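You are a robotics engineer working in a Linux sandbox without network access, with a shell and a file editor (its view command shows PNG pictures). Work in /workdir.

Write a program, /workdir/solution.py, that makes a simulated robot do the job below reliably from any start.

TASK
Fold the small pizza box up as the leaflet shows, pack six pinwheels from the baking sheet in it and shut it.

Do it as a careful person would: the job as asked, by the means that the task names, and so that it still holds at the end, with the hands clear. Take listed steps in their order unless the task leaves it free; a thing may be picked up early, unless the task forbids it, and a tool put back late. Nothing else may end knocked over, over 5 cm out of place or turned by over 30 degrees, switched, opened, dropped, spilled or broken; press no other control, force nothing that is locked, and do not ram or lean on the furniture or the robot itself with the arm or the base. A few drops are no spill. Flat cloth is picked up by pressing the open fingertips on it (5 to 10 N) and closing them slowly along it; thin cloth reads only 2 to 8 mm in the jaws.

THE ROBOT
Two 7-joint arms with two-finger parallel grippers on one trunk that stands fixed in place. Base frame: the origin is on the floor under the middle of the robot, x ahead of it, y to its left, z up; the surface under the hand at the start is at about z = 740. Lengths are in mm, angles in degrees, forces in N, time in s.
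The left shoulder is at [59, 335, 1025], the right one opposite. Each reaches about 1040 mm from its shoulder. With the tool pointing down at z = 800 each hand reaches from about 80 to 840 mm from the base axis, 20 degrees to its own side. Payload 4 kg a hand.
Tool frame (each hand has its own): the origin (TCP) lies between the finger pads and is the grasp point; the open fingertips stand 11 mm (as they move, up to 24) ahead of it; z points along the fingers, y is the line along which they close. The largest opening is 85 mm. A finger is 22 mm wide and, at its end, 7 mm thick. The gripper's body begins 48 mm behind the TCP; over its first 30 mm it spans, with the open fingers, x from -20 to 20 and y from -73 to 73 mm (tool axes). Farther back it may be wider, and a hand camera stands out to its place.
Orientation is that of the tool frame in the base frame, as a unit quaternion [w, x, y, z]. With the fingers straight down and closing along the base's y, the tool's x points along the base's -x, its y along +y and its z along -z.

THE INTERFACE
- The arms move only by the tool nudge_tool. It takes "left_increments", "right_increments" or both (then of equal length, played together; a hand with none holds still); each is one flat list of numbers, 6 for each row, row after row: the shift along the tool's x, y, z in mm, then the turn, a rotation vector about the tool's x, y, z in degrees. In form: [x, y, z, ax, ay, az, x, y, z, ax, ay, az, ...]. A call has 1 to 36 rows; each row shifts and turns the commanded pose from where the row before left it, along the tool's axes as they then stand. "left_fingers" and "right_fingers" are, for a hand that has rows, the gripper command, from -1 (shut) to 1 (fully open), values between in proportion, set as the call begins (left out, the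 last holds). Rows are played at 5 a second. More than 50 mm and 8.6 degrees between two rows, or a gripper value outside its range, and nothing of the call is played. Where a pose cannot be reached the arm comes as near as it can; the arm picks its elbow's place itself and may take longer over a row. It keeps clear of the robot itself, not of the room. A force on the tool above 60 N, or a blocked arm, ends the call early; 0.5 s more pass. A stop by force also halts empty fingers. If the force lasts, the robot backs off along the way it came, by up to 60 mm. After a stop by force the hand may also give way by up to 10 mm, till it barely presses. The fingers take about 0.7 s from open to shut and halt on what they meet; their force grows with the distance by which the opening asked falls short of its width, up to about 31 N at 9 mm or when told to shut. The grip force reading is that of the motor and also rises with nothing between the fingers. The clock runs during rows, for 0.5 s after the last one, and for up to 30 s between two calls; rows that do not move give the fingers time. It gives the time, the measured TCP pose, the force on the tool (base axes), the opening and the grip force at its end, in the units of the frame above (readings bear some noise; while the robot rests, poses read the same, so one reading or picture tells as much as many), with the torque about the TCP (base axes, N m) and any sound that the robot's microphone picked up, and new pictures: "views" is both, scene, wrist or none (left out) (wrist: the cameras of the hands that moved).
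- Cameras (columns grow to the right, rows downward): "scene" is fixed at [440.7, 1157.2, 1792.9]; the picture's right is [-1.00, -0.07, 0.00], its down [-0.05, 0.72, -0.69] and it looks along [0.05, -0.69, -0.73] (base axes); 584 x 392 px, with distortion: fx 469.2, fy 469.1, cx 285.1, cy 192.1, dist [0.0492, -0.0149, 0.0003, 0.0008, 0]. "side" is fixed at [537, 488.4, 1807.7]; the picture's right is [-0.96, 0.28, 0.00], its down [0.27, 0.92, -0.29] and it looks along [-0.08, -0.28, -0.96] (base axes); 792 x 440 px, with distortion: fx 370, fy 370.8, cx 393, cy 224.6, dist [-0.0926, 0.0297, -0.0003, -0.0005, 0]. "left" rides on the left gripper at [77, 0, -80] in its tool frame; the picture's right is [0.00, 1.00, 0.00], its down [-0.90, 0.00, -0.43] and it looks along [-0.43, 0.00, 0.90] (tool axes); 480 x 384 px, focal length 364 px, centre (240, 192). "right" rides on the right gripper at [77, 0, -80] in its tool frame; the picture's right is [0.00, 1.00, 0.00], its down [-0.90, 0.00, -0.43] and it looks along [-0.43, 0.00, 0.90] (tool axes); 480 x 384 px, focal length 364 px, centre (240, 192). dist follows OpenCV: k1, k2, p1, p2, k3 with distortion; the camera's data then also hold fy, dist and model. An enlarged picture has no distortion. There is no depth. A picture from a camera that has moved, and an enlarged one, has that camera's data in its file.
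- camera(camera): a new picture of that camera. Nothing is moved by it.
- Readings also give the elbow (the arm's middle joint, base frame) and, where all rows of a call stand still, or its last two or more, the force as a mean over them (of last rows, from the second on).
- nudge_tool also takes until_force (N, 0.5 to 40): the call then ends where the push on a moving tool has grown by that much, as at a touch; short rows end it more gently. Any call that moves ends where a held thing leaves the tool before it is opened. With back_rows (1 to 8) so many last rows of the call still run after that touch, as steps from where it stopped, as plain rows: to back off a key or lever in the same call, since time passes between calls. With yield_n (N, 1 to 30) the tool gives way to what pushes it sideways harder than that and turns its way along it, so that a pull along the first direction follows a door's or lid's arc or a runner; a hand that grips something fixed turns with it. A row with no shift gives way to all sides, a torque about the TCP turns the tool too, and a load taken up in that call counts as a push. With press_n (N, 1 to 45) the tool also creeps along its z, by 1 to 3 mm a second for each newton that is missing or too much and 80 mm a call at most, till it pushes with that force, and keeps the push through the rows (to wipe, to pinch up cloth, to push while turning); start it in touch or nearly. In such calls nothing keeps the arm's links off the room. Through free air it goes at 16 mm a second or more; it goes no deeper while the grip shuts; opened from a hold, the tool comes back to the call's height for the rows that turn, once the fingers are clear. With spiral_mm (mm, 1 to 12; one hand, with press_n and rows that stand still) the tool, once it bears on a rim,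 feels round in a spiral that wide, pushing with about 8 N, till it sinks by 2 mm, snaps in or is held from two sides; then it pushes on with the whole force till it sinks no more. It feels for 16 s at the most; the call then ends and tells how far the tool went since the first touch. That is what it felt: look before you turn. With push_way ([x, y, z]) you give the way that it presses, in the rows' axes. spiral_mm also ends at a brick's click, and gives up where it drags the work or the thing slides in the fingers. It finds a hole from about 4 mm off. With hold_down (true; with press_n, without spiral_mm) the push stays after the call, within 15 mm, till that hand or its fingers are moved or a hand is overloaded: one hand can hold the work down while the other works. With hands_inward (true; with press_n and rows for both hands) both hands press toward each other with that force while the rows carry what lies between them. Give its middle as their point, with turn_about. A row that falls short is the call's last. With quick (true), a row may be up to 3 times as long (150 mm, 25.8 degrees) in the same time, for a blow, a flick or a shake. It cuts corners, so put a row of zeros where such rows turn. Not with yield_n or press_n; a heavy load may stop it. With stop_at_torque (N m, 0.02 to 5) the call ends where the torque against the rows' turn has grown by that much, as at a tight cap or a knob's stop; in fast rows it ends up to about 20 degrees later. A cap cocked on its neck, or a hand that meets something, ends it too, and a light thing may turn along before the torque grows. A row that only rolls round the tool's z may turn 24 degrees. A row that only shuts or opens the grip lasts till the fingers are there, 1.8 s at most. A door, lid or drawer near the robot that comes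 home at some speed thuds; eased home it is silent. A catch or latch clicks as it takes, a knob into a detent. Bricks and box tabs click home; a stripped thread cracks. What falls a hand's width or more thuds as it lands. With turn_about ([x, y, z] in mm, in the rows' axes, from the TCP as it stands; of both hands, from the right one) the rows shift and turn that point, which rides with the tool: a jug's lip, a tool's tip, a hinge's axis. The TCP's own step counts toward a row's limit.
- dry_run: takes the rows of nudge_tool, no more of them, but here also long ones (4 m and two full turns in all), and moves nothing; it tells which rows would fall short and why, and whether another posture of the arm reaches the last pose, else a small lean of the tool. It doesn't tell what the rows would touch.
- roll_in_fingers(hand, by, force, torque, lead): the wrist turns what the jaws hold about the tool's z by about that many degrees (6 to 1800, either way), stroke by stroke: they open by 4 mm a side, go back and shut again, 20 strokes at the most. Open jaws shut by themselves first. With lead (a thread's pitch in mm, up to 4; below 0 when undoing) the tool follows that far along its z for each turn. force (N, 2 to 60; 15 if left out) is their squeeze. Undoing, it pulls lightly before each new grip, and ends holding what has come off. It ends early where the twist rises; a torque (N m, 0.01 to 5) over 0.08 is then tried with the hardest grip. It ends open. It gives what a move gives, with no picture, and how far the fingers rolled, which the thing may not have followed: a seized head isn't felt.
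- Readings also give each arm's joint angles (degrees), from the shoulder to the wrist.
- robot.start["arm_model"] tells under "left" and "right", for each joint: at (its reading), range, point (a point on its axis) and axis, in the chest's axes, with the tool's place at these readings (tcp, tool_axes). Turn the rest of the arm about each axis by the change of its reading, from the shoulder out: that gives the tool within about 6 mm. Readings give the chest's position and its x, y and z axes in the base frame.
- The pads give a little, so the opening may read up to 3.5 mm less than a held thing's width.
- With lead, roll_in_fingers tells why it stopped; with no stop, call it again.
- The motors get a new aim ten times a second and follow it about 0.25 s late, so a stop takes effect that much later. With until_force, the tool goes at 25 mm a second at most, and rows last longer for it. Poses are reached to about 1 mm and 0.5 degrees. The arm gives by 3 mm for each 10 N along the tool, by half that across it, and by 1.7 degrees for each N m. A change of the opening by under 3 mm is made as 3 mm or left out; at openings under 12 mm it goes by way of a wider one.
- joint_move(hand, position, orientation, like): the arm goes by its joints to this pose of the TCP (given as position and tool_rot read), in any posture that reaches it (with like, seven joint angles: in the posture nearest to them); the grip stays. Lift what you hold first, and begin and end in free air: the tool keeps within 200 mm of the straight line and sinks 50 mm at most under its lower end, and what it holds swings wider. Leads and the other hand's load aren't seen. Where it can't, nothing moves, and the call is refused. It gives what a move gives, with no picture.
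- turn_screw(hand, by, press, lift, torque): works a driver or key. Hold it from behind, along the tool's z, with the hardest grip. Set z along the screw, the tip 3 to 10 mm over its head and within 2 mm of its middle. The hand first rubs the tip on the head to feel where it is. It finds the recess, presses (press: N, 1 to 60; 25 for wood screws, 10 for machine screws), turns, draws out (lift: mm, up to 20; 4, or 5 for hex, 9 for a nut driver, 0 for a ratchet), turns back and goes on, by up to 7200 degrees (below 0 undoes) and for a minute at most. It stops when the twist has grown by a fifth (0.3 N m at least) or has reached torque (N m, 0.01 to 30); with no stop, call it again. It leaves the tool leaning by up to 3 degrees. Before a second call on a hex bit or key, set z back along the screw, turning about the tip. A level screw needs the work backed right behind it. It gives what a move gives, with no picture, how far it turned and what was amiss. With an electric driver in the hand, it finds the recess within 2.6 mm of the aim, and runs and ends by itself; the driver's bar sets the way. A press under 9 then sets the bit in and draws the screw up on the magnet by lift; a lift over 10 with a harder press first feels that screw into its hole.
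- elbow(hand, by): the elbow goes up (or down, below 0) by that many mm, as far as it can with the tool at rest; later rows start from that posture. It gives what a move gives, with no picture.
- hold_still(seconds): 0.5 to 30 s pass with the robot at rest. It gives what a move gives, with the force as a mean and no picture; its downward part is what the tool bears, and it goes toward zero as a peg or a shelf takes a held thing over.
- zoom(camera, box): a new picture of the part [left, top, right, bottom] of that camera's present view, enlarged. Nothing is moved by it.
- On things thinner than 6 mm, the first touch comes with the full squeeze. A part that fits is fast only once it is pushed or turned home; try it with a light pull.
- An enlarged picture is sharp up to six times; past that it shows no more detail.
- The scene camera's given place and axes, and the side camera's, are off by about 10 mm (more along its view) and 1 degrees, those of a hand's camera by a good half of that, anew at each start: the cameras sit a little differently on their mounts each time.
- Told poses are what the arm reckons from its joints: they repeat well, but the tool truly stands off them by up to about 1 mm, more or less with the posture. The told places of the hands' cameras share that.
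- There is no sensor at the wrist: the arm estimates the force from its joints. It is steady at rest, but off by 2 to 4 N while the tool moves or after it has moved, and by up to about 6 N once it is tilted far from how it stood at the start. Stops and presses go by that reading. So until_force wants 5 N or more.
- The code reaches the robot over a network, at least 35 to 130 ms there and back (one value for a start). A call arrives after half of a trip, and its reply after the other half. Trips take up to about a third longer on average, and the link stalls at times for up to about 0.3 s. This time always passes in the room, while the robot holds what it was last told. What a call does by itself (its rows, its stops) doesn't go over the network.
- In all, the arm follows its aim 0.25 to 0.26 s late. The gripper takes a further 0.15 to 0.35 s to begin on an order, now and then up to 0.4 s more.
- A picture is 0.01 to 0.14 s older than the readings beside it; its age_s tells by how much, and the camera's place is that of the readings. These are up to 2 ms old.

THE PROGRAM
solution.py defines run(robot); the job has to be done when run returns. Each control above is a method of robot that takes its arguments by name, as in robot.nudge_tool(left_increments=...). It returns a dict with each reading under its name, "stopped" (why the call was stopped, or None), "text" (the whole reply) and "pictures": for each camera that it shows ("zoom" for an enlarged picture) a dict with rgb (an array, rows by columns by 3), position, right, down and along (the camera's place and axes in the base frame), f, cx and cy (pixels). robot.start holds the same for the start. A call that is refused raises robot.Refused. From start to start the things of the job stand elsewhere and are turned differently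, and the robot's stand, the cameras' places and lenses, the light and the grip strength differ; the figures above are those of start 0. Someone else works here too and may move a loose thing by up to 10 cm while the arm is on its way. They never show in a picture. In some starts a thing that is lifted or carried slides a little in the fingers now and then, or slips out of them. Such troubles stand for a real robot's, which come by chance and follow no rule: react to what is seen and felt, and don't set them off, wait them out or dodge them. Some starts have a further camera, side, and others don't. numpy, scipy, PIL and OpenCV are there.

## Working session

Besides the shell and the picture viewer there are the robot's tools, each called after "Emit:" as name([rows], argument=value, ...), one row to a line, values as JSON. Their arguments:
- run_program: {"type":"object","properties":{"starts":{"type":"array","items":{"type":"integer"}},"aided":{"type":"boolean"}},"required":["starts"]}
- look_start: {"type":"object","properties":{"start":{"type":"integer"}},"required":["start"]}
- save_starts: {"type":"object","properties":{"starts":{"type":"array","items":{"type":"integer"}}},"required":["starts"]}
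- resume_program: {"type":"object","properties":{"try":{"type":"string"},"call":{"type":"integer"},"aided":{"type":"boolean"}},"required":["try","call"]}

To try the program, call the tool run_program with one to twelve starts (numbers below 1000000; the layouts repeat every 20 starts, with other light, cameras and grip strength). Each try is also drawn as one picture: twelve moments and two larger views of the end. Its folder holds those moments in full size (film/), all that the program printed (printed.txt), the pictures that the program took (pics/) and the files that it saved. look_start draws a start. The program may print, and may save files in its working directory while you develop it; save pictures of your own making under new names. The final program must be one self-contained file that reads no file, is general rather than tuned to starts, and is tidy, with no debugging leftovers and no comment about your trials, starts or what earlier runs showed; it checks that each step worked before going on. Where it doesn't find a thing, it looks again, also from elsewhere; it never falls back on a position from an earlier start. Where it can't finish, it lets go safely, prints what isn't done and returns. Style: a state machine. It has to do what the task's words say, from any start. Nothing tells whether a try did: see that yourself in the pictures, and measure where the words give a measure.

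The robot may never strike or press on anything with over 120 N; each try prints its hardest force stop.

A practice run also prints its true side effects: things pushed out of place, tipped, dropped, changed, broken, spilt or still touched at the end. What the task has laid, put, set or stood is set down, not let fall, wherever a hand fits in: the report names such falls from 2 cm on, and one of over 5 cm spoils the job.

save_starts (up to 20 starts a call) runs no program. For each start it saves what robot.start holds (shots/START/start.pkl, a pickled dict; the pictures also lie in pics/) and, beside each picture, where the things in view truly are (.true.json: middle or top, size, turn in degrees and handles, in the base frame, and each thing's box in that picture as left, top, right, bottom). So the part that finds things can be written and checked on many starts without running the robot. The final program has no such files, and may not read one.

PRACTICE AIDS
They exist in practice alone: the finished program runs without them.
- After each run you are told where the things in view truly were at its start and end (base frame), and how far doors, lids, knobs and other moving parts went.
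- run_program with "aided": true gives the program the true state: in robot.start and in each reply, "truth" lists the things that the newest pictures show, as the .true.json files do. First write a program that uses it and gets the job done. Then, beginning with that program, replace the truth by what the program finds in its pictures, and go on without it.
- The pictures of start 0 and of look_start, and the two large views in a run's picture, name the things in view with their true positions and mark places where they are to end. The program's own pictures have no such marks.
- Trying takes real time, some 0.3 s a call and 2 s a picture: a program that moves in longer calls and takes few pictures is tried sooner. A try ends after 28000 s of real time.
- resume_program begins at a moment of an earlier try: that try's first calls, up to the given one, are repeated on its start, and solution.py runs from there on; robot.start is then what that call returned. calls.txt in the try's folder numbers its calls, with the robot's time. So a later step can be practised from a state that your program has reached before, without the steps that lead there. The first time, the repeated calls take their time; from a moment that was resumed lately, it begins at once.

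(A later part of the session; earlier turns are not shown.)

Emit:
run_program(starts=[3,28], aided=true)

```text
start 3: the program ran to its end; ended at 805 s after 571 calls; force stops 0; side effects: none; picture: runs/062_start3/film.png
truly, at the start (base frame, mm): small pizza box middle [400.0, 273.0, 741.0], turned 16.0 degrees; pinwheel middle [489.0, -175.0, 755.0], turned 118.0 degrees; small pizza box inside top [399.0, 275.0, 743.0], turned 16.0 degrees; pinwheel middle [465.0, -99.0, 755.0], turned 8.0 degrees; pinwheel middle [442.0, -22.0, 755.0], turned 115.0 degrees; pinwheel middle [414.0, -198.0, 755.0], turned 62.0 degrees; pinwheel middle [367.0, -45.0, 755.0], turned -3.0 degrees; pinwheel middle [391.0, -122.0, 755.0], turned -159.0 degrees; small pizza box right front ear middle [551.0, 183.0, 741.0], turned to -0.0 degrees (shut 90.0, open 0.0); baking sheet middle [428.0, -110.0, 744.0], turned 17.0 degrees; small pizza box right side middle [516.0, 306.0, 741.0], turned to 0.0 degrees (shut 90.0, open 0.0); small pizza box front wall middle [434.0, 152.0, 741.0], turned to -0.0 degrees (shut 90.0, open 0.0); small pizza box wall top middle [441.0, 125.0, 741.0], turned to -0.0 degrees (shut 90.0, open 0.0); small pizza box inner wall middle [449.0, 99.0, 741.0], turned to 0.0 degrees (shut 90.0, open 0.0); pizza box leaflet middle [766.0, 277.0, 873.0], turned -71.0 degrees; small pizza box left front ear middle [318.0, 118.0, 741.0], turned to -0.0 degrees (shut 90.0, open 0.0)
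truly, at the end (base frame, mm): small pizza box middle [400.0, 273.0, 741.0], turned 16.0 degrees; pinwheel middle [490.0, -175.0, 755.0], turned 118.0 degrees; small pizza box inside top [399.0, 275.0, 743.0], turned 16.0 degrees; pinwheel middle [466.0, -101.0, 755.0], turned 12.0 degrees; pinwheel middle [443.0, -24.0, 755.0], turned 118.0 degrees; pinwheel middle [415.0, -199.0, 755.0], turned 61.0 degrees; pinwheel middle [369.0, -46.0, 755.0], turned -2.0 degrees; pinwheel middle [393.0, -123.0, 755.0], turned -159.0 degrees; baking sheet middle [428.0, -110.0, 744.0], turned 17.0 degrees; small pizza box inner wall middle [449.0, 99.0, 741.0], turned to 0.0 degrees (shut 90.0, open 0.0); small pizza box left front ear middle [318.0, 118.0, 741.0], turned to -0.0 degrees (shut 90.0, open 0.0); small pizza box wall top middle [441.0, 125.0, 741.0], turned to -0.0 degrees (shut 90.0, open 0.0); small pizza box front wall middle [434.0, 152.0, 741.0], turned to -0.0 degrees (shut 90.0, open 0.0); small pizza box right front ear middle [551.0, 183.0, 741.0], turned to -0.0 degrees (shut 90.0, open 0.0); small pizza box right side middle [516.0, 306.0, 741.0], turned to 0.0 degrees (shut 90.0, open 0.0); pizza box leaflet middle [766.0, 277.0, 873.0], turned -71.0 degrees
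truly, parts that move: small pizza box right front ear turns from 90 (shut) to 0 (open) degrees: -0 at the start, -0 to -0 on the way, -0 at the end; small pizza box right side turns from 90 (shut) to 0 (open) degrees: 0 at the start, 0 to 0 on the way, 0 at the end; small pizza box front wall turns from 90 (shut) to 0 (open) degrees: -0 at the start, -0 to -0 on the way, -0 at the end; small pizza box wall top turns from 90 (shut) to 0 (open) degrees: -0 at the start, -0 to -0 on the way, -0 at the end; small pizza box inner wall turns from 90 (shut) to 0 (open) degrees: 0 at the start, 0 to 0 on the way, 0 at the end; small pizza box left front ear turns from 90 (shut) to 0 (open) degrees: -0 at the start, -0 to -0 on the way, -0 at the end; small pizza box right back ear turns from 90 (shut) to 0 (open) degrees: 0 at the start, 0 to 0 on the way, 0 at the end; small pizza box left side turns from 90 (shut) to 0 (open) degrees: 0 at the start, 0 to 0 on the way, 0 at the end

start 28: the program ran to its end; ended at 754 s after 515 calls; force stops 0; side effects: pz pinwheel broken; picture: runs/062_start28/film.png
truly, at the start (base frame, mm): small pizza box middle [402.0, 193.0, 741.0], turned -13.0 degrees; pinwheel middle [485.0, -168.0, 755.0], turned 67.0 degrees; small pizza box inside top [403.0, 195.0, 743.0], turned -13.0 degrees; pinwheel middle [450.0, -238.0, 755.0], turned -126.0 degrees; pinwheel middle [379.0, -203.0, 755.0], turned -16.0 degrees; pinwheel middle [414.0, -133.0, 755.0], turned -72.0 degrees; pinwheel middle [522.0, -274.0, 755.0], turned -19.0 degrees; pinwheel middle [557.0, -204.0, 755.0], turned -137.0 degrees; small pizza box right front ear middle [492.0, 42.0, 741.0], turned to -0.0 degrees (shut 90.0, open 0.0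); small pizza box front wall middle [374.0, 70.0, 741.0], turned to -0.0 degrees (shut 90.0, open 0.0); small pizza box wall top middle [368.0, 43.0, 741.0], turned to -0.0 degrees (shut 90.0, open 0.0); small pizza box right side middle [521.0, 166.0, 741.0], turned to 0.0 degrees (shut 90.0, open 0.0); small pizza box inner wall middle [362.0, 16.0, 741.0], turned to 0.0 degrees (shut 90.0, open 0.0); baking sheet middle [468.0, -203.0, 744.0], turned -116.0 degrees; small pizza box left front ear middle [256.0, 96.0, 741.0], turned to -0.0 degrees (shut 90.0, open 0.0); small pizza box left side middle [284.0, 220.0, 741.0], turned to 0.0 degrees (shut 90.0, open 0.0)
truly, at the end (base frame, mm): small pizza box middle [402.0, 193.0, 741.0], turned -13.0 degrees; pinwheel middle [485.0, -169.0, 755.0], turned 68.0 degrees; small pizza box inside top [403.0, 195.0, 743.0], turned -13.0 degrees; pinwheel middle [450.0, -239.0, 755.0], turned -127.0 degrees; pinwheel middle [378.0, -203.0, 755.0], turned -11.0 degrees; pinwheel middle [414.0, -133.0, 755.0], turned -72.0 degrees; pinwheel middle [522.0, -275.0, 755.0], turned -20.0 degrees; pinwheel middle [557.0, -203.0, 755.0], turned -137.0 degrees; baking sheet middle [468.0, -203.0, 744.0], turned -116.0 degrees; small pizza box right front ear middle [492.0, 42.0, 741.0], turned to -0.0 degrees (shut 90.0, open 0.0); small pizza box inner wall middle [362.0, 16.0, 741.0], turned to 0.0 degrees (shut 90.0, open 0.0); small pizza box front wall middle [374.0, 70.0, 741.0], turned to -0.0 degrees (shut 90.0, open 0.0); small pizza box wall top middle [368.0, 43.0, 741.0], turned to -0.0 degrees (shut 90.0, open 0.0); small pizza box right side middle [521.0, 166.0, 741.0], turned to 0.0 degrees (shut 90.0, open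 0.0); box of yellow cornmeal middle [885.0, -330.0, 825.0], turned -100.0 degrees; small pizza box left front ear middle [256.0, 96.0, 741.0], turned to -0.0 degrees (shut 90.0, open 0.0)
truly, parts that move: small pizza box right front ear turns from 90 (shut) to 0 (open) degrees: -0 at the start, -0 to -0 on the way, -0 at the end; small pizza box front wall turns from 90 (shut) to 0 (open) degrees: -0 at the start, -0 to -0 on the way, -0 at the end; small pizza box wall top turns from 90 (shut) to 0 (open) degrees: -0 at the start, -0 to -0 on the way, -0 at the end; small pizza box right side turns from 90 (shut) to 0 (open) degrees: 0 at the start, 0 to 0 on the way, 0 at the end; small pizza box inner wall turns from 90 (shut) to 0 (open) degrees: 0 at the start, 0 to 0 on the way, 0 at the end; small pizza box left front ear turns from 90 (shut) to 0 (open) degrees: -0 at the start, -0 to -0 on the way, -0 at the end; small pizza box left side turns from 90 (shut) to 0 (open) degrees: 0 at the start, 0 to 0 on the way, 0 at the end
```

```bash
cd /workdir; for d in $(ls -d runs/* | tail -2); do cat $d/log.txt | grep -v "^The box\|^=="; done
```

```text
 43.5:1.6/1.5 43.9:1.0/1.2 44.4:1.0/0.4 43.5:1.2/0.9 43.9:1.2/1.0 43.9:1.0/0.9 43.5:0.9/0.9 43.9:1.0/1.4 44.4:0.9/1.0 43.9:1.3/1.0 43.5:2.5/2.2 43.9:1.1/0.8 42.6:2.1/2.1 43.5:1.2/1.4 w 133>135
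 44.4:1.2/0.4 43.9:1.1/0.9 44.4:1.1/1.2 44.4:0.9/0.7 43.9:1.4/0.6 43.5:1.5/1.4 43.9:1.9/1.3 43.9:0.9/0.8 43.9:0.9/1.8 44.4:0.9/1.2 43.5:1.7/1.9 44.4:1.0/0.6 43.5:1.3/1.3 43.9:1.2/1.4 w 134>136
 43.5:2.0/0.7 43.5:1.1/1.4 43.9:1.2/1.1 43.9:1.0/1.4 44.4:1.0/0.5 43.5:1.6/1.2 43.9:0.9/0.7 44.4:1.0/1.3 43.5:1.5/0.9 43.9:1.7/1.8 43.5:1.7/2.0 43.9:1.2/1.3 43.5:2.1/2.5 43.0:1.2/1.1 w 133>134
 43.9:1.4/1.1 43.0:1.0/1.4 43.5:2.0/1.3 43.5:1.7/1.2 43.9:1.4/1.4 43.5:1.2/2.2 43.9:1.0/0.6 43.5:1.6/0.7 44.4:0.9/0.6 43.9:1.5/1.1 43.0:1.7/1.6 43.9:1.2/1.8 43.5:2.5/0.7 43.0:1.2/0.8 w 132>134
 9 7 8 8 10 8 8 9 10 10 7 0!g41 w 137>129
 10 9 4 9 8 9 6 10 10 10 7 8 9 10 9 8 6 10 9 10 10 10 10 8 w 134>134
end call 111 t754 real730
 43.5:1.0/1.8 43.9:1.5/1.6 44.4:1.3/0.8 42.6:1.3/2.2 42.6:1.6/2.3 44.4:1.1/0.9 43.5:1.5/1.2 43.9:1.2/1.2 43.5:2.6/1.4 43.9:1.0/1.5 43.5:1.8/1.6 43.5:1.6/1.8 42.6:1.0/0.6 43.5:1.7/0.9 w 149>148
 43.9:1.2/1.1 43.9:1.0/0.8 44.4:1.2/0.3 43.0:2.1/1.8 44.4:1.1/0.3 43.0:1.1/1.2 43.5:2.1/1.8 43.0:1.5/1.0 43.5:0.9/1.1 43.9:0.9/0.1 43.9:1.4/0.8 43.9:1.6/1.5 44.4:1.1/0.7 42.6:1.7/1.8 w 150>149
 44.4:1.1/0.7 44.4:0.9/0.1 43.5:1.1/0.9 43.9:1.5/0.9 44.4:1.4/1.4 43.5:0.9/1.7 43.9:1.2/1.0 43.9:1.0/0.4 42.6:2.5/2.4 43.5:2.4/2.0 43.9:0.9/0.4 43.9:0.9/1.3 44.4:1.1/1.3 43.5:1.3/1.5 w 141>143
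 43.9:1.6/0.9 43.5:1.5/2.0 43.9:1.8/1.1 43.5:0.9/1.3 43.0:2.3/1.8 43.5:1.6/1.7 43.9:1.2/1.0 44.4:1.2/0.8 44.4:1.2/0.3 43.5:1.2/0.9 43.9:1.2/1.4 43.9:1.8/1.5 43.5:1.6/0.8 43.5:1.3/1.3 w 144>138
 8 8 8 8 9 8 9 8 9 8 10 9 9 9 9 8 6 7 8 9 9 8 9 7 w 148>150
 6 9 9 9 8 10 9 7 7 8 8 9 8 9 7 8 7 8 8 7 7 8 6 8 w 145>142
end call 123 t805 real767
```

```bash
cd /workdir && wc -l src/*.py dev/*.py
```

```text
   195 src/p0_head.py
   269 src/p1_vision.py
    63 src/p1b_table.py
    44 src/p1c_food.py
   234 src/p2_hands.py
   379 src/p3_fold.py
   392 src/p4_job.py
    13 dev/build.py
   311 dev/close047.py
    32 dev/exp.py
    49 dev/kin.py
    15 dev/lay.py
    72 dev/lib0.py
   293 dev/lib1.py
    15 dev/m.py
    54 dev/reach.py
    17 dev/rect.py
    14 dev/resight.py
     7 dev/show.py
    20 dev/vis.py
    90 dev/wrap.py
  2578 total
```

```bash
cd /workdir && cat src/p0_head.py src/p1_vision.py
```

```text
"""Fold the small pizza box, pack six pinwheels in it and shut it.

Lengths are in mm, angles in degrees.  The box frame has its origin on the
table under the middle of the box's floor; u points away from the robot, v
toward the lid and z up.  A hand's attitude is (lean toward u, lean toward v,
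roll); at roll 0 its camera is on the robot's side and its jaws close along v.
A pose is a point followed by an attitude.
"""
import math
import re
from dataclasses import dataclass, field, replace

import cv2
import numpy as np
from scipy.spatial.transform import Rotation

LEFT, RIGHT = "left", "right"
NEAR, FAR = -1, 1                 # the two sides of the box, as signs of u
TABLE_Z = 740.0


class Trouble(Exception):
    """A step did not turn out as it should."""


# ---------------------------------------------------------------- geometry

def vec(*values):
    return np.array(values, float)


def sin(angle):
    return math.sin(math.radians(angle))


def cos(angle):
    return math.cos(math.radians(angle))


def unit(v):
    return v / np.linalg.norm(v, axis=-1, keepdims=True)


def about_z(angle):
    return np.array([[cos(angle), -sin(angle), 0], [sin(angle), cos(angle), 0], [0, 0, 1]])


def turned(rotation_vector):
    return cv2.Rodrigues(np.radians(np.asarray(rotation_vector, float)))[0]


def wrapped(angle):
    return (angle + 180) % 360 - 180


def heading(angle):
    """The direction that rises from +v by this angle."""
    return vec(0, cos(angle), sin(angle))


U, V, UP = np.eye(3)


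@dataclass(frozen=True)
class Frame:
    """An upright frame that stands on the table."""
    x: float = 0.0
    y: float = 0.0
    yaw: float = 0.0
    z: float = TABLE_Z

    def world(self, points):
        return np.asarray(points, float) @ about_z(self.yaw).T + vec(self.x, self.y, self.z)

    def local(self, points):
        return (np.asarray(points, float) - vec(self.x, self.y, self.z)) @ about_z(self.yaw)

    def offset(self, other):
        """How far apart two placings of the box are, at its walls."""
        return math.hypot(self.x - other.x, self.y - other.y) + 2 * abs(wrapped(self.yaw - other.yaw))


# ---------------------------------------------------------------- the blank

HALF_CARD = 1.5
SIDE_HINGE, SIDE_HEIGHT, EAR_HINGE = 96.5, 49.6, 98.2
FRONT_HINGE, TOP_HINGE, INNER_HINGE, INNER_EDGE = -101.6, -150.7, -157.3, -204.5
BACK_HINGE, LID_HINGE, FLAP_HINGE, WING_HINGE = 101.4, 150.5, 343.5, 92.7
WALL_HEIGHT, LID_LENGTH = LID_HINGE - BACK_HINGE, FLAP_HINGE - LID_HINGE
DOUBLE_WALL = -98.3               # middle of the locked front wall


@dataclass(frozen=True)
class Panel:
    """A piece of the blank as it lies flat: its hinge, its outline and its cut edges."""
    parent: str
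    hinge: tuple
    outward: tuple
    outline: list
    cuts: list


def side_name(su):
    return "near side" if su == NEAR else "far side"


def ear_name(su, sv):
    return ("near " if su == NEAR else "far ") + ("front ear" if sv < 0 else "back ear")


def wing_name(su):
    return "near wing" if su == NEAR else "far wing"


def make_blank():
    def across(parent, hinge, sv, edge, cut_end=False):
        other = [(-u, v) for u, v in reversed(edge)]
        cuts = [edge + other] if cut_end else [edge, other]
        return Panel(parent, (0, hinge), (0, sv), edge + other, cuts)

    panels = {
        "floor": Panel("", (0, 0), (0, 1), [(su * SIDE_HINGE, v) for su, v in (
            (1, FRONT_HINGE), (1, BACK_HINGE), (-1, BACK_HINGE), (-1, FRONT_HINGE))], []),
        "front wall": across("floor", FRONT_HINGE, -1, [(98.7, FRONT_HINGE), (98.7, TOP_HINGE)]),
        "wall top": across("front wall", TOP_HINGE, -1, [(94, TOP_HINGE), (94, INNER_HINGE)]),
        "inner wall": across("wall top", INNER_HINGE, -1, [
            (94, INNER_HINGE), (91, INNER_EDGE), (71, INNER_EDGE), (69, -207.5), (38.5, -207.5),
            (36.5, INNER_EDGE)], True),
        "back wall": across("floor", BACK_HINGE, 1, [(97.2, BACK_HINGE), (97.2, LID_HINGE)]),
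        "lid": Panel("back wall", (0, LID_HINGE), (0, 1), [(su * WING_HINGE, v) for su, v in (
            (1, LID_HINGE), (1, FLAP_HINGE), (-1, FLAP_HINGE), (-1, LID_HINGE))], []),
        "flap": across("lid", FLAP_HINGE, 1, [(87.8, FLAP_HINGE), (76.3, 385.2)], True),
    }
    edge = SIDE_HINGE + SIDE_HEIGHT
    ears = {sv: [(u, sv * v) for u, v in ((100, EAR_HINGE), (100, end), (134.5, end), (145.4, end - 21),
                                          (145.4, EAR_HINGE))] for sv, end in ((-1, 158.2), (1, 156))}
    wing = [(WING_HINGE, 156.3), (101, 158.8), (108.5, 163.8), (116, 172.4), (124, 184.7), (133.5, 202.5),
            (133.5, 321), (WING_HINGE, 338.5)]
    for su in (NEAR, FAR):
        def mirrored(points):
            return [(su * u, v) for u, v in points]
        side = mirrored([(SIDE_HINGE, -EAR_HINGE), (edge, -EAR_HINGE), (edge, EAR_HINGE),
                         (SIDE_HINGE, EAR_HINGE)])
        panels[side_name(su)] = Panel("floor", (su * SIDE_HINGE, 0), (su, 0), side, [side[1:3]])
        for sv, ear in ears.items():
            panels[ear_name(su, sv)] = Panel(side_name(su), (0, sv * EAR_HINGE), (0, sv),
                                             mirrored(ear), [mirrored(ear)])
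        panels[wing_name(su)] = Panel("lid", (su * WING_HINGE, 0), (su, 0), mirrored(wing), [mirrored(wing)])
    return panels


BLANK = make_blank()


def fold(angles):
    """For each panel, the rotation and shift that take it from flat to its place in the box frame."""
    placed = {"": (np.eye(3), np.zeros(3))}
    for name, panel in BLANK.items():
        rotation, shift = placed[panel.parent]
        if angles.get(name):
            own = turned(angles[name] * vec(panel.outward[1], -panel.outward[0], 0))
            hinge = vec(*panel.hinge, HALF_CARD)
            rotation, shift = rotation @ own, shift + rotation @ (hinge - own @ hinge)
        placed[name] = rotation, shift
    return placed


def inside(points, polygon):
    """Which of the 2-d points lie in the polygon."""
    a = np.asarray(polygon, float)
    b = np.roll(a, -1, axis=0)
    x, y = points[:, :1], points[:, 1:2]
    crossing = a[:, 0] + (y - a[:, 1]) * (b[:, 0] - a[:, 0]) / (b[:, 1] - a[:, 1] + 1e-9)
    return (((a[:, 1] > y) != (b[:, 1] > y)) & (x < crossing)).sum(axis=1) % 2 == 1


def sample_edges(spacing=5.0):
    """Points along the cut edges of the flat blank: panel, point and outward direction."""
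    names, points, normals = [], [], []
    for name, panel in BLANK.items():
        for cut in panel.cuts:
            for a, b in zip(np.array(cut[:-1], float), np.array(cut[1:], float)):
                count = int(np.linalg.norm(b - a) / spacing)
                normal = unit(vec(b[1] - a[1], a[0] - b[0]))
                if inside(((a + b) / 2 + normal / 2)[None], panel.outline)[0]:
                    normal = -normal
                for k in range(count):
                    names.append(name)
                    points.append((*(a + (b - a) * (k + 1) / (count + 1)), HALF_CARD))
                    normals.append((*normal, 0))
    return np.array(names), np.array(points), np.array(normals)


EDGE_PANEL, EDGE_POINT, EDGE_NORMAL = sample_edges()
EDGES_OF = {name: np.flatnonzero(EDGE_PANEL == name) for name in BLANK}


# ---------------------------------------------------------------- seeing the box

def sample_folds(spacing=6.0):
    """Points along the creases of the flat blank: panel, point and the crease's direction."""
    names, points, tangents = [], [], []
    for name, panel in BLANK.items():
        if panel.parent:
            a, b = vec(*panel.outline[0], HALF_CARD), vec(*panel.outline[-1], HALF_CARD)
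            count = int(np.linalg.norm(b - a) / spacing)
            names += [name] * count
            points += [a + (b - a) * (k + 1) / (count + 1) for k in range(count)]
            tangents += [unit(b - a)] * count
    return np.array(names), np.array(points), np.array(tangents)


FOLD_PANEL, FOLD_POINT, FOLD_TANGENT = sample_folds()
FRONT_EARS = [ear_name(su, -1) for su in (NEAR, FAR)]
PANEL_NUMBER = {name: k for k, name in enumerate(BLANK)}
EDGE_NUMBER = np.array([PANEL_NUMBER[name] for name in EDGE_PANEL])
FOLD_NUMBER = np.array([PANEL_NUMBER[name] for name in FOLD_PANEL])


@dataclass(frozen=True)
class Box:
    """Where the box stands and how far each of its panels is folded."""
    frame: Frame
    angles: dict = field(default_factory=dict)

    def having(self, angles):
        return Box(self.frame, {**self.angles, **angles})

    def angle(self, name):
        return self.angles.get(name, 0.0)

    def placings(self):
        """Rotations and shifts that take each flat panel to its place in the base frame."""
        placed = fold(self.angles)
        return (np.array([about_z(self.frame.yaw) @ placed[name][0] for name in BLANK]),
                self.frame.world([placed[name][1] for name in BLANK]))


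def rotate_each(rotations, vectors):
    return np.einsum("nij,nj->ni", rotations, vectors)


def first_hit(placings, eye, targets):
    """How far, as a share of the way to each target, the ray from the eye runs till it meets card."""
    nearest = np.full(len(targets), np.inf)
    for panel, rotation, shift in zip(BLANK.values(), *placings):
        start, rays = (eye - shift) @ rotation, (targets - eye) @ rotation
        share = (HALF_CARD - start[2]) / (rays[:, 2] + 1e-9)
        met = (share > 0) & inside(start[:2] + share[:, None] * rays[:, :2], panel.outline)
        nearest[met] = np.minimum(nearest[met], share[met])
    return nearest


def read(image, pixels):
    """The image's values at these pixel positions, and 0 outside it."""
    flat = np.clip(pixels.reshape(-1, 2) - 0.5, -9, 9999).astype(np.float32)
    grid = np.resize(flat, (len(flat) // 1024 + 1, 1024, 2))
    values = cv2.remap(image, grid, None, cv2.INTER_LINEAR)
    return values.reshape(-1, *image.shape[2:])[:len(flat)].reshape(*pixels.shape[:-1], *image.shape[2:])


class View:
    """A hand camera's picture.

    `error` is the camera's calibration, shared by all its pictures: a shift and
    a turn in its own axes, and how many pixels bright things bloom.
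    `robot` lists balls (middle, radius) that cover the arms.
    """

    def __init__(self, picture, error, robot):
        self.error = error
        self.position = np.asarray(picture["position"], float)
        self.axes = unit(np.array([picture[k] for k in ("right", "down", "along")], float))
        self.focal, self.centre = picture["f"], vec(picture["cx"], picture["cy"])
        rgb = cv2.GaussianBlur(np.asarray(picture["rgb"], np.float32), (0, 0), 0.6)
        least = rgb.min(axis=2)
        card = rgb[least >= np.percentile(least, 92)].mean(axis=0)
        self.rgb = rgb * (200 / np.maximum(card, 1))
        self.white = self.rgb.min(axis=2) - np.ptp(self.rgb, axis=2)
        rays = self.rays(np.indices(least.shape)[::-1, ::4, ::4].transpose(1, 2, 0) + 2.0)
        clear = np.ones(rays.shape[:2], np.float32)
        for middle, radius in robot:
            way = middle - self.eye
            if way @ way > (radius + 5) ** 2:
                clear[rays @ way > math.sqrt(way @ way - radius ** 2)] = 0
        self.clear = np.pad(np.kron(clear, np.ones((4, 4), np.float32))[4:-4, 4:-4], 4)

    @property
    def eye(self):
        return self.position + self.error[:3] @ self.axes

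    def project(self, points):
        seen = (points - self.eye) @ (turned(self.error[3:6]).T @ self.axes).T
        return self.centre + self.focal * seen[..., :2] / np.maximum(seen[..., 2:], 1.0)

    def rays(self, pixels):
        flat = (np.asarray(pixels, float) - self.centre) / self.focal
        return unit(np.concatenate([flat, np.ones_like(flat[..., :1])], -1) @ turned(self.error[3:6]).T @ self.axes)

    def ground(self, pixels, z):
        """Where the rays through these pixels reach the height z."""
        rays = self.rays(pixels)
        return self.eye + rays * (z - self.eye[2]) / np.minimum(rays[..., 2:], -1e-3)

    def shows(self, pixels):
        return read(self.clear, pixels) > 0.99


@dataclass
class Contour:
    """Points of the box at which a picture should step from bright card to something darker."""
    panel: np.ndarray             # number of the panel
    flat: np.ndarray              # the point on the flat blank
    point: np.ndarray             # the point in the base frame
    outward: np.ndarray           # square to the edge and to the line of sight

    def __getitem__(self, chosen):
        return Contour(self.panel[chosen], self.flat[chosen], self.point[chosen], self.outward[chosen])

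    def moved(self, placings):
        return rotate_each(placings[0][self.panel], self.flat) + placings[1][self.panel]


def contour(box, eye):
    """The cut edges that show from the eye, and the creases that stand out against the table."""
    placings = rotations, shifts = box.placings()
    turn = rotations[EDGE_NUMBER]
    rays = unit(rotate_each(turn, EDGE_POINT) + shifts[EDGE_NUMBER] - eye)
    facing = np.sum(turn[:, :, 2] * rays, axis=1)
    outward = unit(np.cross(rotate_each(turn, np.cross(EDGE_NORMAL, UP)), rays))
    outward *= np.sign(np.sum(outward * rotate_each(turn, EDGE_NORMAL), axis=1))[:, None]
    flat = EDGE_POINT - HALF_CARD * np.sign(facing)[:, None] * UP
    cuts = Contour(EDGE_NUMBER, flat, rotate_each(turn, flat) + shifts[EDGE_NUMBER], outward)
    enclosed = np.isin(EDGE_PANEL, FRONT_EARS) & (box.angle("inner wall") > 90)
    parts = [cuts[~enclosed & (abs(facing) > 0.1) & (first_hit(placings, eye, cuts.point) > 0.995)
                  & (first_hit(placings, eye, cuts.point + 4.5 * outward) > 1.02)]]
    turn = rotations[FOLD_NUMBER]
    middle = rotate_each(turn, FOLD_POINT) + shifts[FOLD_NUMBER]
    across = unit(np.cross(rotate_each(turn, FOLD_TANGENT), middle - eye))
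    for outward in (across, -across):
        flat = FOLD_POINT + HALF_CARD * np.einsum("nji,nj->ni", turn, outward)
        folds = Contour(FOLD_NUMBER, flat, middle + HALF_CARD * outward, outward)
        parts.append(folds[np.isinf(first_hit(placings, eye, middle + outward))
                           & np.isinf(first_hit(placings, eye, middle + 7 * outward))
                           & np.isfinite(first_hit(placings, eye, middle - 3 * outward))])
    return Contour(*(np.concatenate([getattr(part, k) for part in parts])
                     for k in ("panel", "flat", "point", "outward")))


def contrast(bright, dark):
    return (bright - dark) / (abs(bright) + abs(dark) + 30)


def trace(view, box, reach):
    """Seek each contour point's step in the picture, up to `reach` pixels off.

    Gives the points that the picture shows, their directions in it, the
    pixels where the steps are, and whether a step was found.
    """
    edge = contour(box, view.eye)
    pixels = view.project(edge.point)
    normals = unit(view.project(edge.point + edge.outward) - pixels + 1e-9)
    shown = view.shows(pixels - 3 * normals) & view.shows(pixels + 3 * normals)
    edge, pixels, normals = edge[shown], pixels[shown], normals[shown]
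    offsets = np.arange(-reach - 1.5, reach + 1.6, 0.5)
    along = normals[:, ::-1] * vec(1, -1)
    lines = pixels[:, None] + offsets[:, None] * normals[:, None]
    profile = sum(read(view.white, lines + k * along[:, None]) for k in (-2, 0, 2)) / 3
    drop = profile[:, :-4] - profile[:, 4:]
    weighted = drop * np.exp(-0.5 * (offsets[2:-2] / reach) ** 2)
    peak = (drop[:, 1:-1] >= drop[:, :-2]) & (drop[:, 1:-1] > drop[:, 2:])
    rows = np.arange(len(drop))
    best = np.argmax(np.where(peak, weighted[:, 1:-1], -1), axis=1) + 1
    before, at, after = (drop[rows, best + k] for k in (-1, 0, 1))
    shift = offsets[best + 2] + 0.25 * (after - before) / np.maximum(2 * at - before - after, 1e-6)
    found = peak[rows, best - 1] & (contrast(profile[rows, best], profile[rows, best + 4]) > 0.06)
    return edge, normals, pixels + np.where(found, shift, 0)[:, None] * normals, found


@dataclass
class Sighting:
    """A fit of the box to pictures."""
    box: Box
    share: float                  # of the contour points in view, those that lie on a step
    spread: float                 # how loosely the pictures fix the box's place, mm
    panel_shares: dict            # the same share for each panel with enough points in view

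    @property
    def good(self):
        return self.share > 0.6 and self.spread < 1.5


CAMERA_TOLERANCE = vec(6, 6, 8, 0.8, 0.8, 0.8, 0.5)


def fit(views, box, loose=None, cameras=(), reaches=(12, 8, 5, 3, 3, 2)):
    """Fit the box's place, the `loose` angles (name: tolerance) and these cameras' errors."""
    loose = loose or {}
    first = np.concatenate([[box.frame.x, box.frame.y, box.frame.yaw], [box.angle(k) for k in loose], *cameras])
    tolerance = np.concatenate([[100, 100, 30], list(loose.values()), *[CAMERA_TOLERANCE] * len(cameras)])

    def apply(values):
        for error, new in zip(cameras, values[3 + len(loose):].reshape(-1, 7)):
            error[:] = new
        return Box(Frame(*values[:3], box.frame.z), {**box.angles, **dict(zip(loose, values[3:]))})

    def misfit(values):
        placings = apply(values).placings()
        return np.concatenate([
            np.sum((view.project(edge.moved(placings)) - pixels) * normals, axis=1) + view.error[6]
            for view, (edge, normals, pixels, _) in zip(views, traces)])

    values = first.copy()
    for reach in reaches:
        traces = [trace(view, apply(values), reach) for view in views]
        found = np.concatenate([each[3] for each in traces])
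        gaps = misfit(values)
        slopes = np.array([misfit(values + 0.01 * step) - gaps for step in np.eye(len(values))]).T / 0.01
        change = np.zeros(len(values))
        for _ in range(5):
            weight = found / (1 + ((gaps + slopes @ change) / (0.25 * reach)) ** 2)
            stiffness = slopes.T @ (weight[:, None] * slopes) + np.diag(tolerance ** -2.0)
            change = -np.linalg.solve(stiffness, slopes.T @ (weight * gaps) + (values - first) / tolerance ** 2)
        values = values + change
    hit = found & (abs(misfit(values)) < 1.5)
    panel = np.concatenate([each[0].panel for each in traces])
    spread = math.sqrt(np.diag(np.linalg.inv(stiffness))[:3] @ vec(1, 1, 4))
    shares = {name: hit[panel == k].mean() for name, k in PANEL_NUMBER.items() if (panel == k).sum() >= 6}
    return Sighting(apply(values), hit.sum() / max(len(hit), 1), spread, shares)


def search(view, box, span, turn, step=9.0):
    """The best match for the box within `span` mm and `turn` degrees of where it is expected."""
    edge = contour(box, view.eye)[::3]
    points, outward = box.frame.local(edge.point), edge.outward @ about_z(box.frame.yaw)
    white = cv2.GaussianBlur(view.white, (0, 0), 1.5)
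    grid = np.arange(-span, span + 1, step)
    shifts = np.stack(np.meshgrid(grid, grid, [0.0]), -1).reshape(-1, 1, 3)
    best = -np.inf, box
    for yaw in box.frame.yaw + np.arange(-turn, turn + 1, step / 3):
        frame = replace(box.frame, yaw=yaw)
        inner, outer = (view.project(frame.world(points + d * outward) + shifts) for d in (-0.8 * step, 0.8 * step))
        match = np.clip(contrast(read(white, inner), read(white, outer)) / 0.15, -0.5, 1) - 0.4
        score = np.sum(match * (view.shows(inner) & view.shows(outer)), axis=1)
        if score.max() > best[0]:
            dx, dy, _ = shifts[score.argmax(), 0]
            best = score.max(), Box(replace(frame, x=frame.x + dx, y=frame.y + dy), box.angles)
    return best[1]


def scan_angle(views, box, names, angles):
    """The angle of the panel names[0] at which the pictures best show the edges of these panels."""
    numbers = [PANEL_NUMBER[name] for name in names]
    scores = []
    for angle in angles:
        score = 0.0
        for view in views:
            edge = contour(box.having({names[0]: angle}), view.eye)
            edge = edge[np.isin(edge.panel, numbers)]
            inner, outer = (view.project(edge.point + d * edge.outward) for d in (-2, 2))
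            match = np.clip(contrast(read(view.white, inner), read(view.white, outer)) / 0.15, -0.5, 1) - 0.3
            score += np.sum(match * view.shows(inner))
        scores.append(score)
    return float(angles[int(np.argmax(scores))])
```

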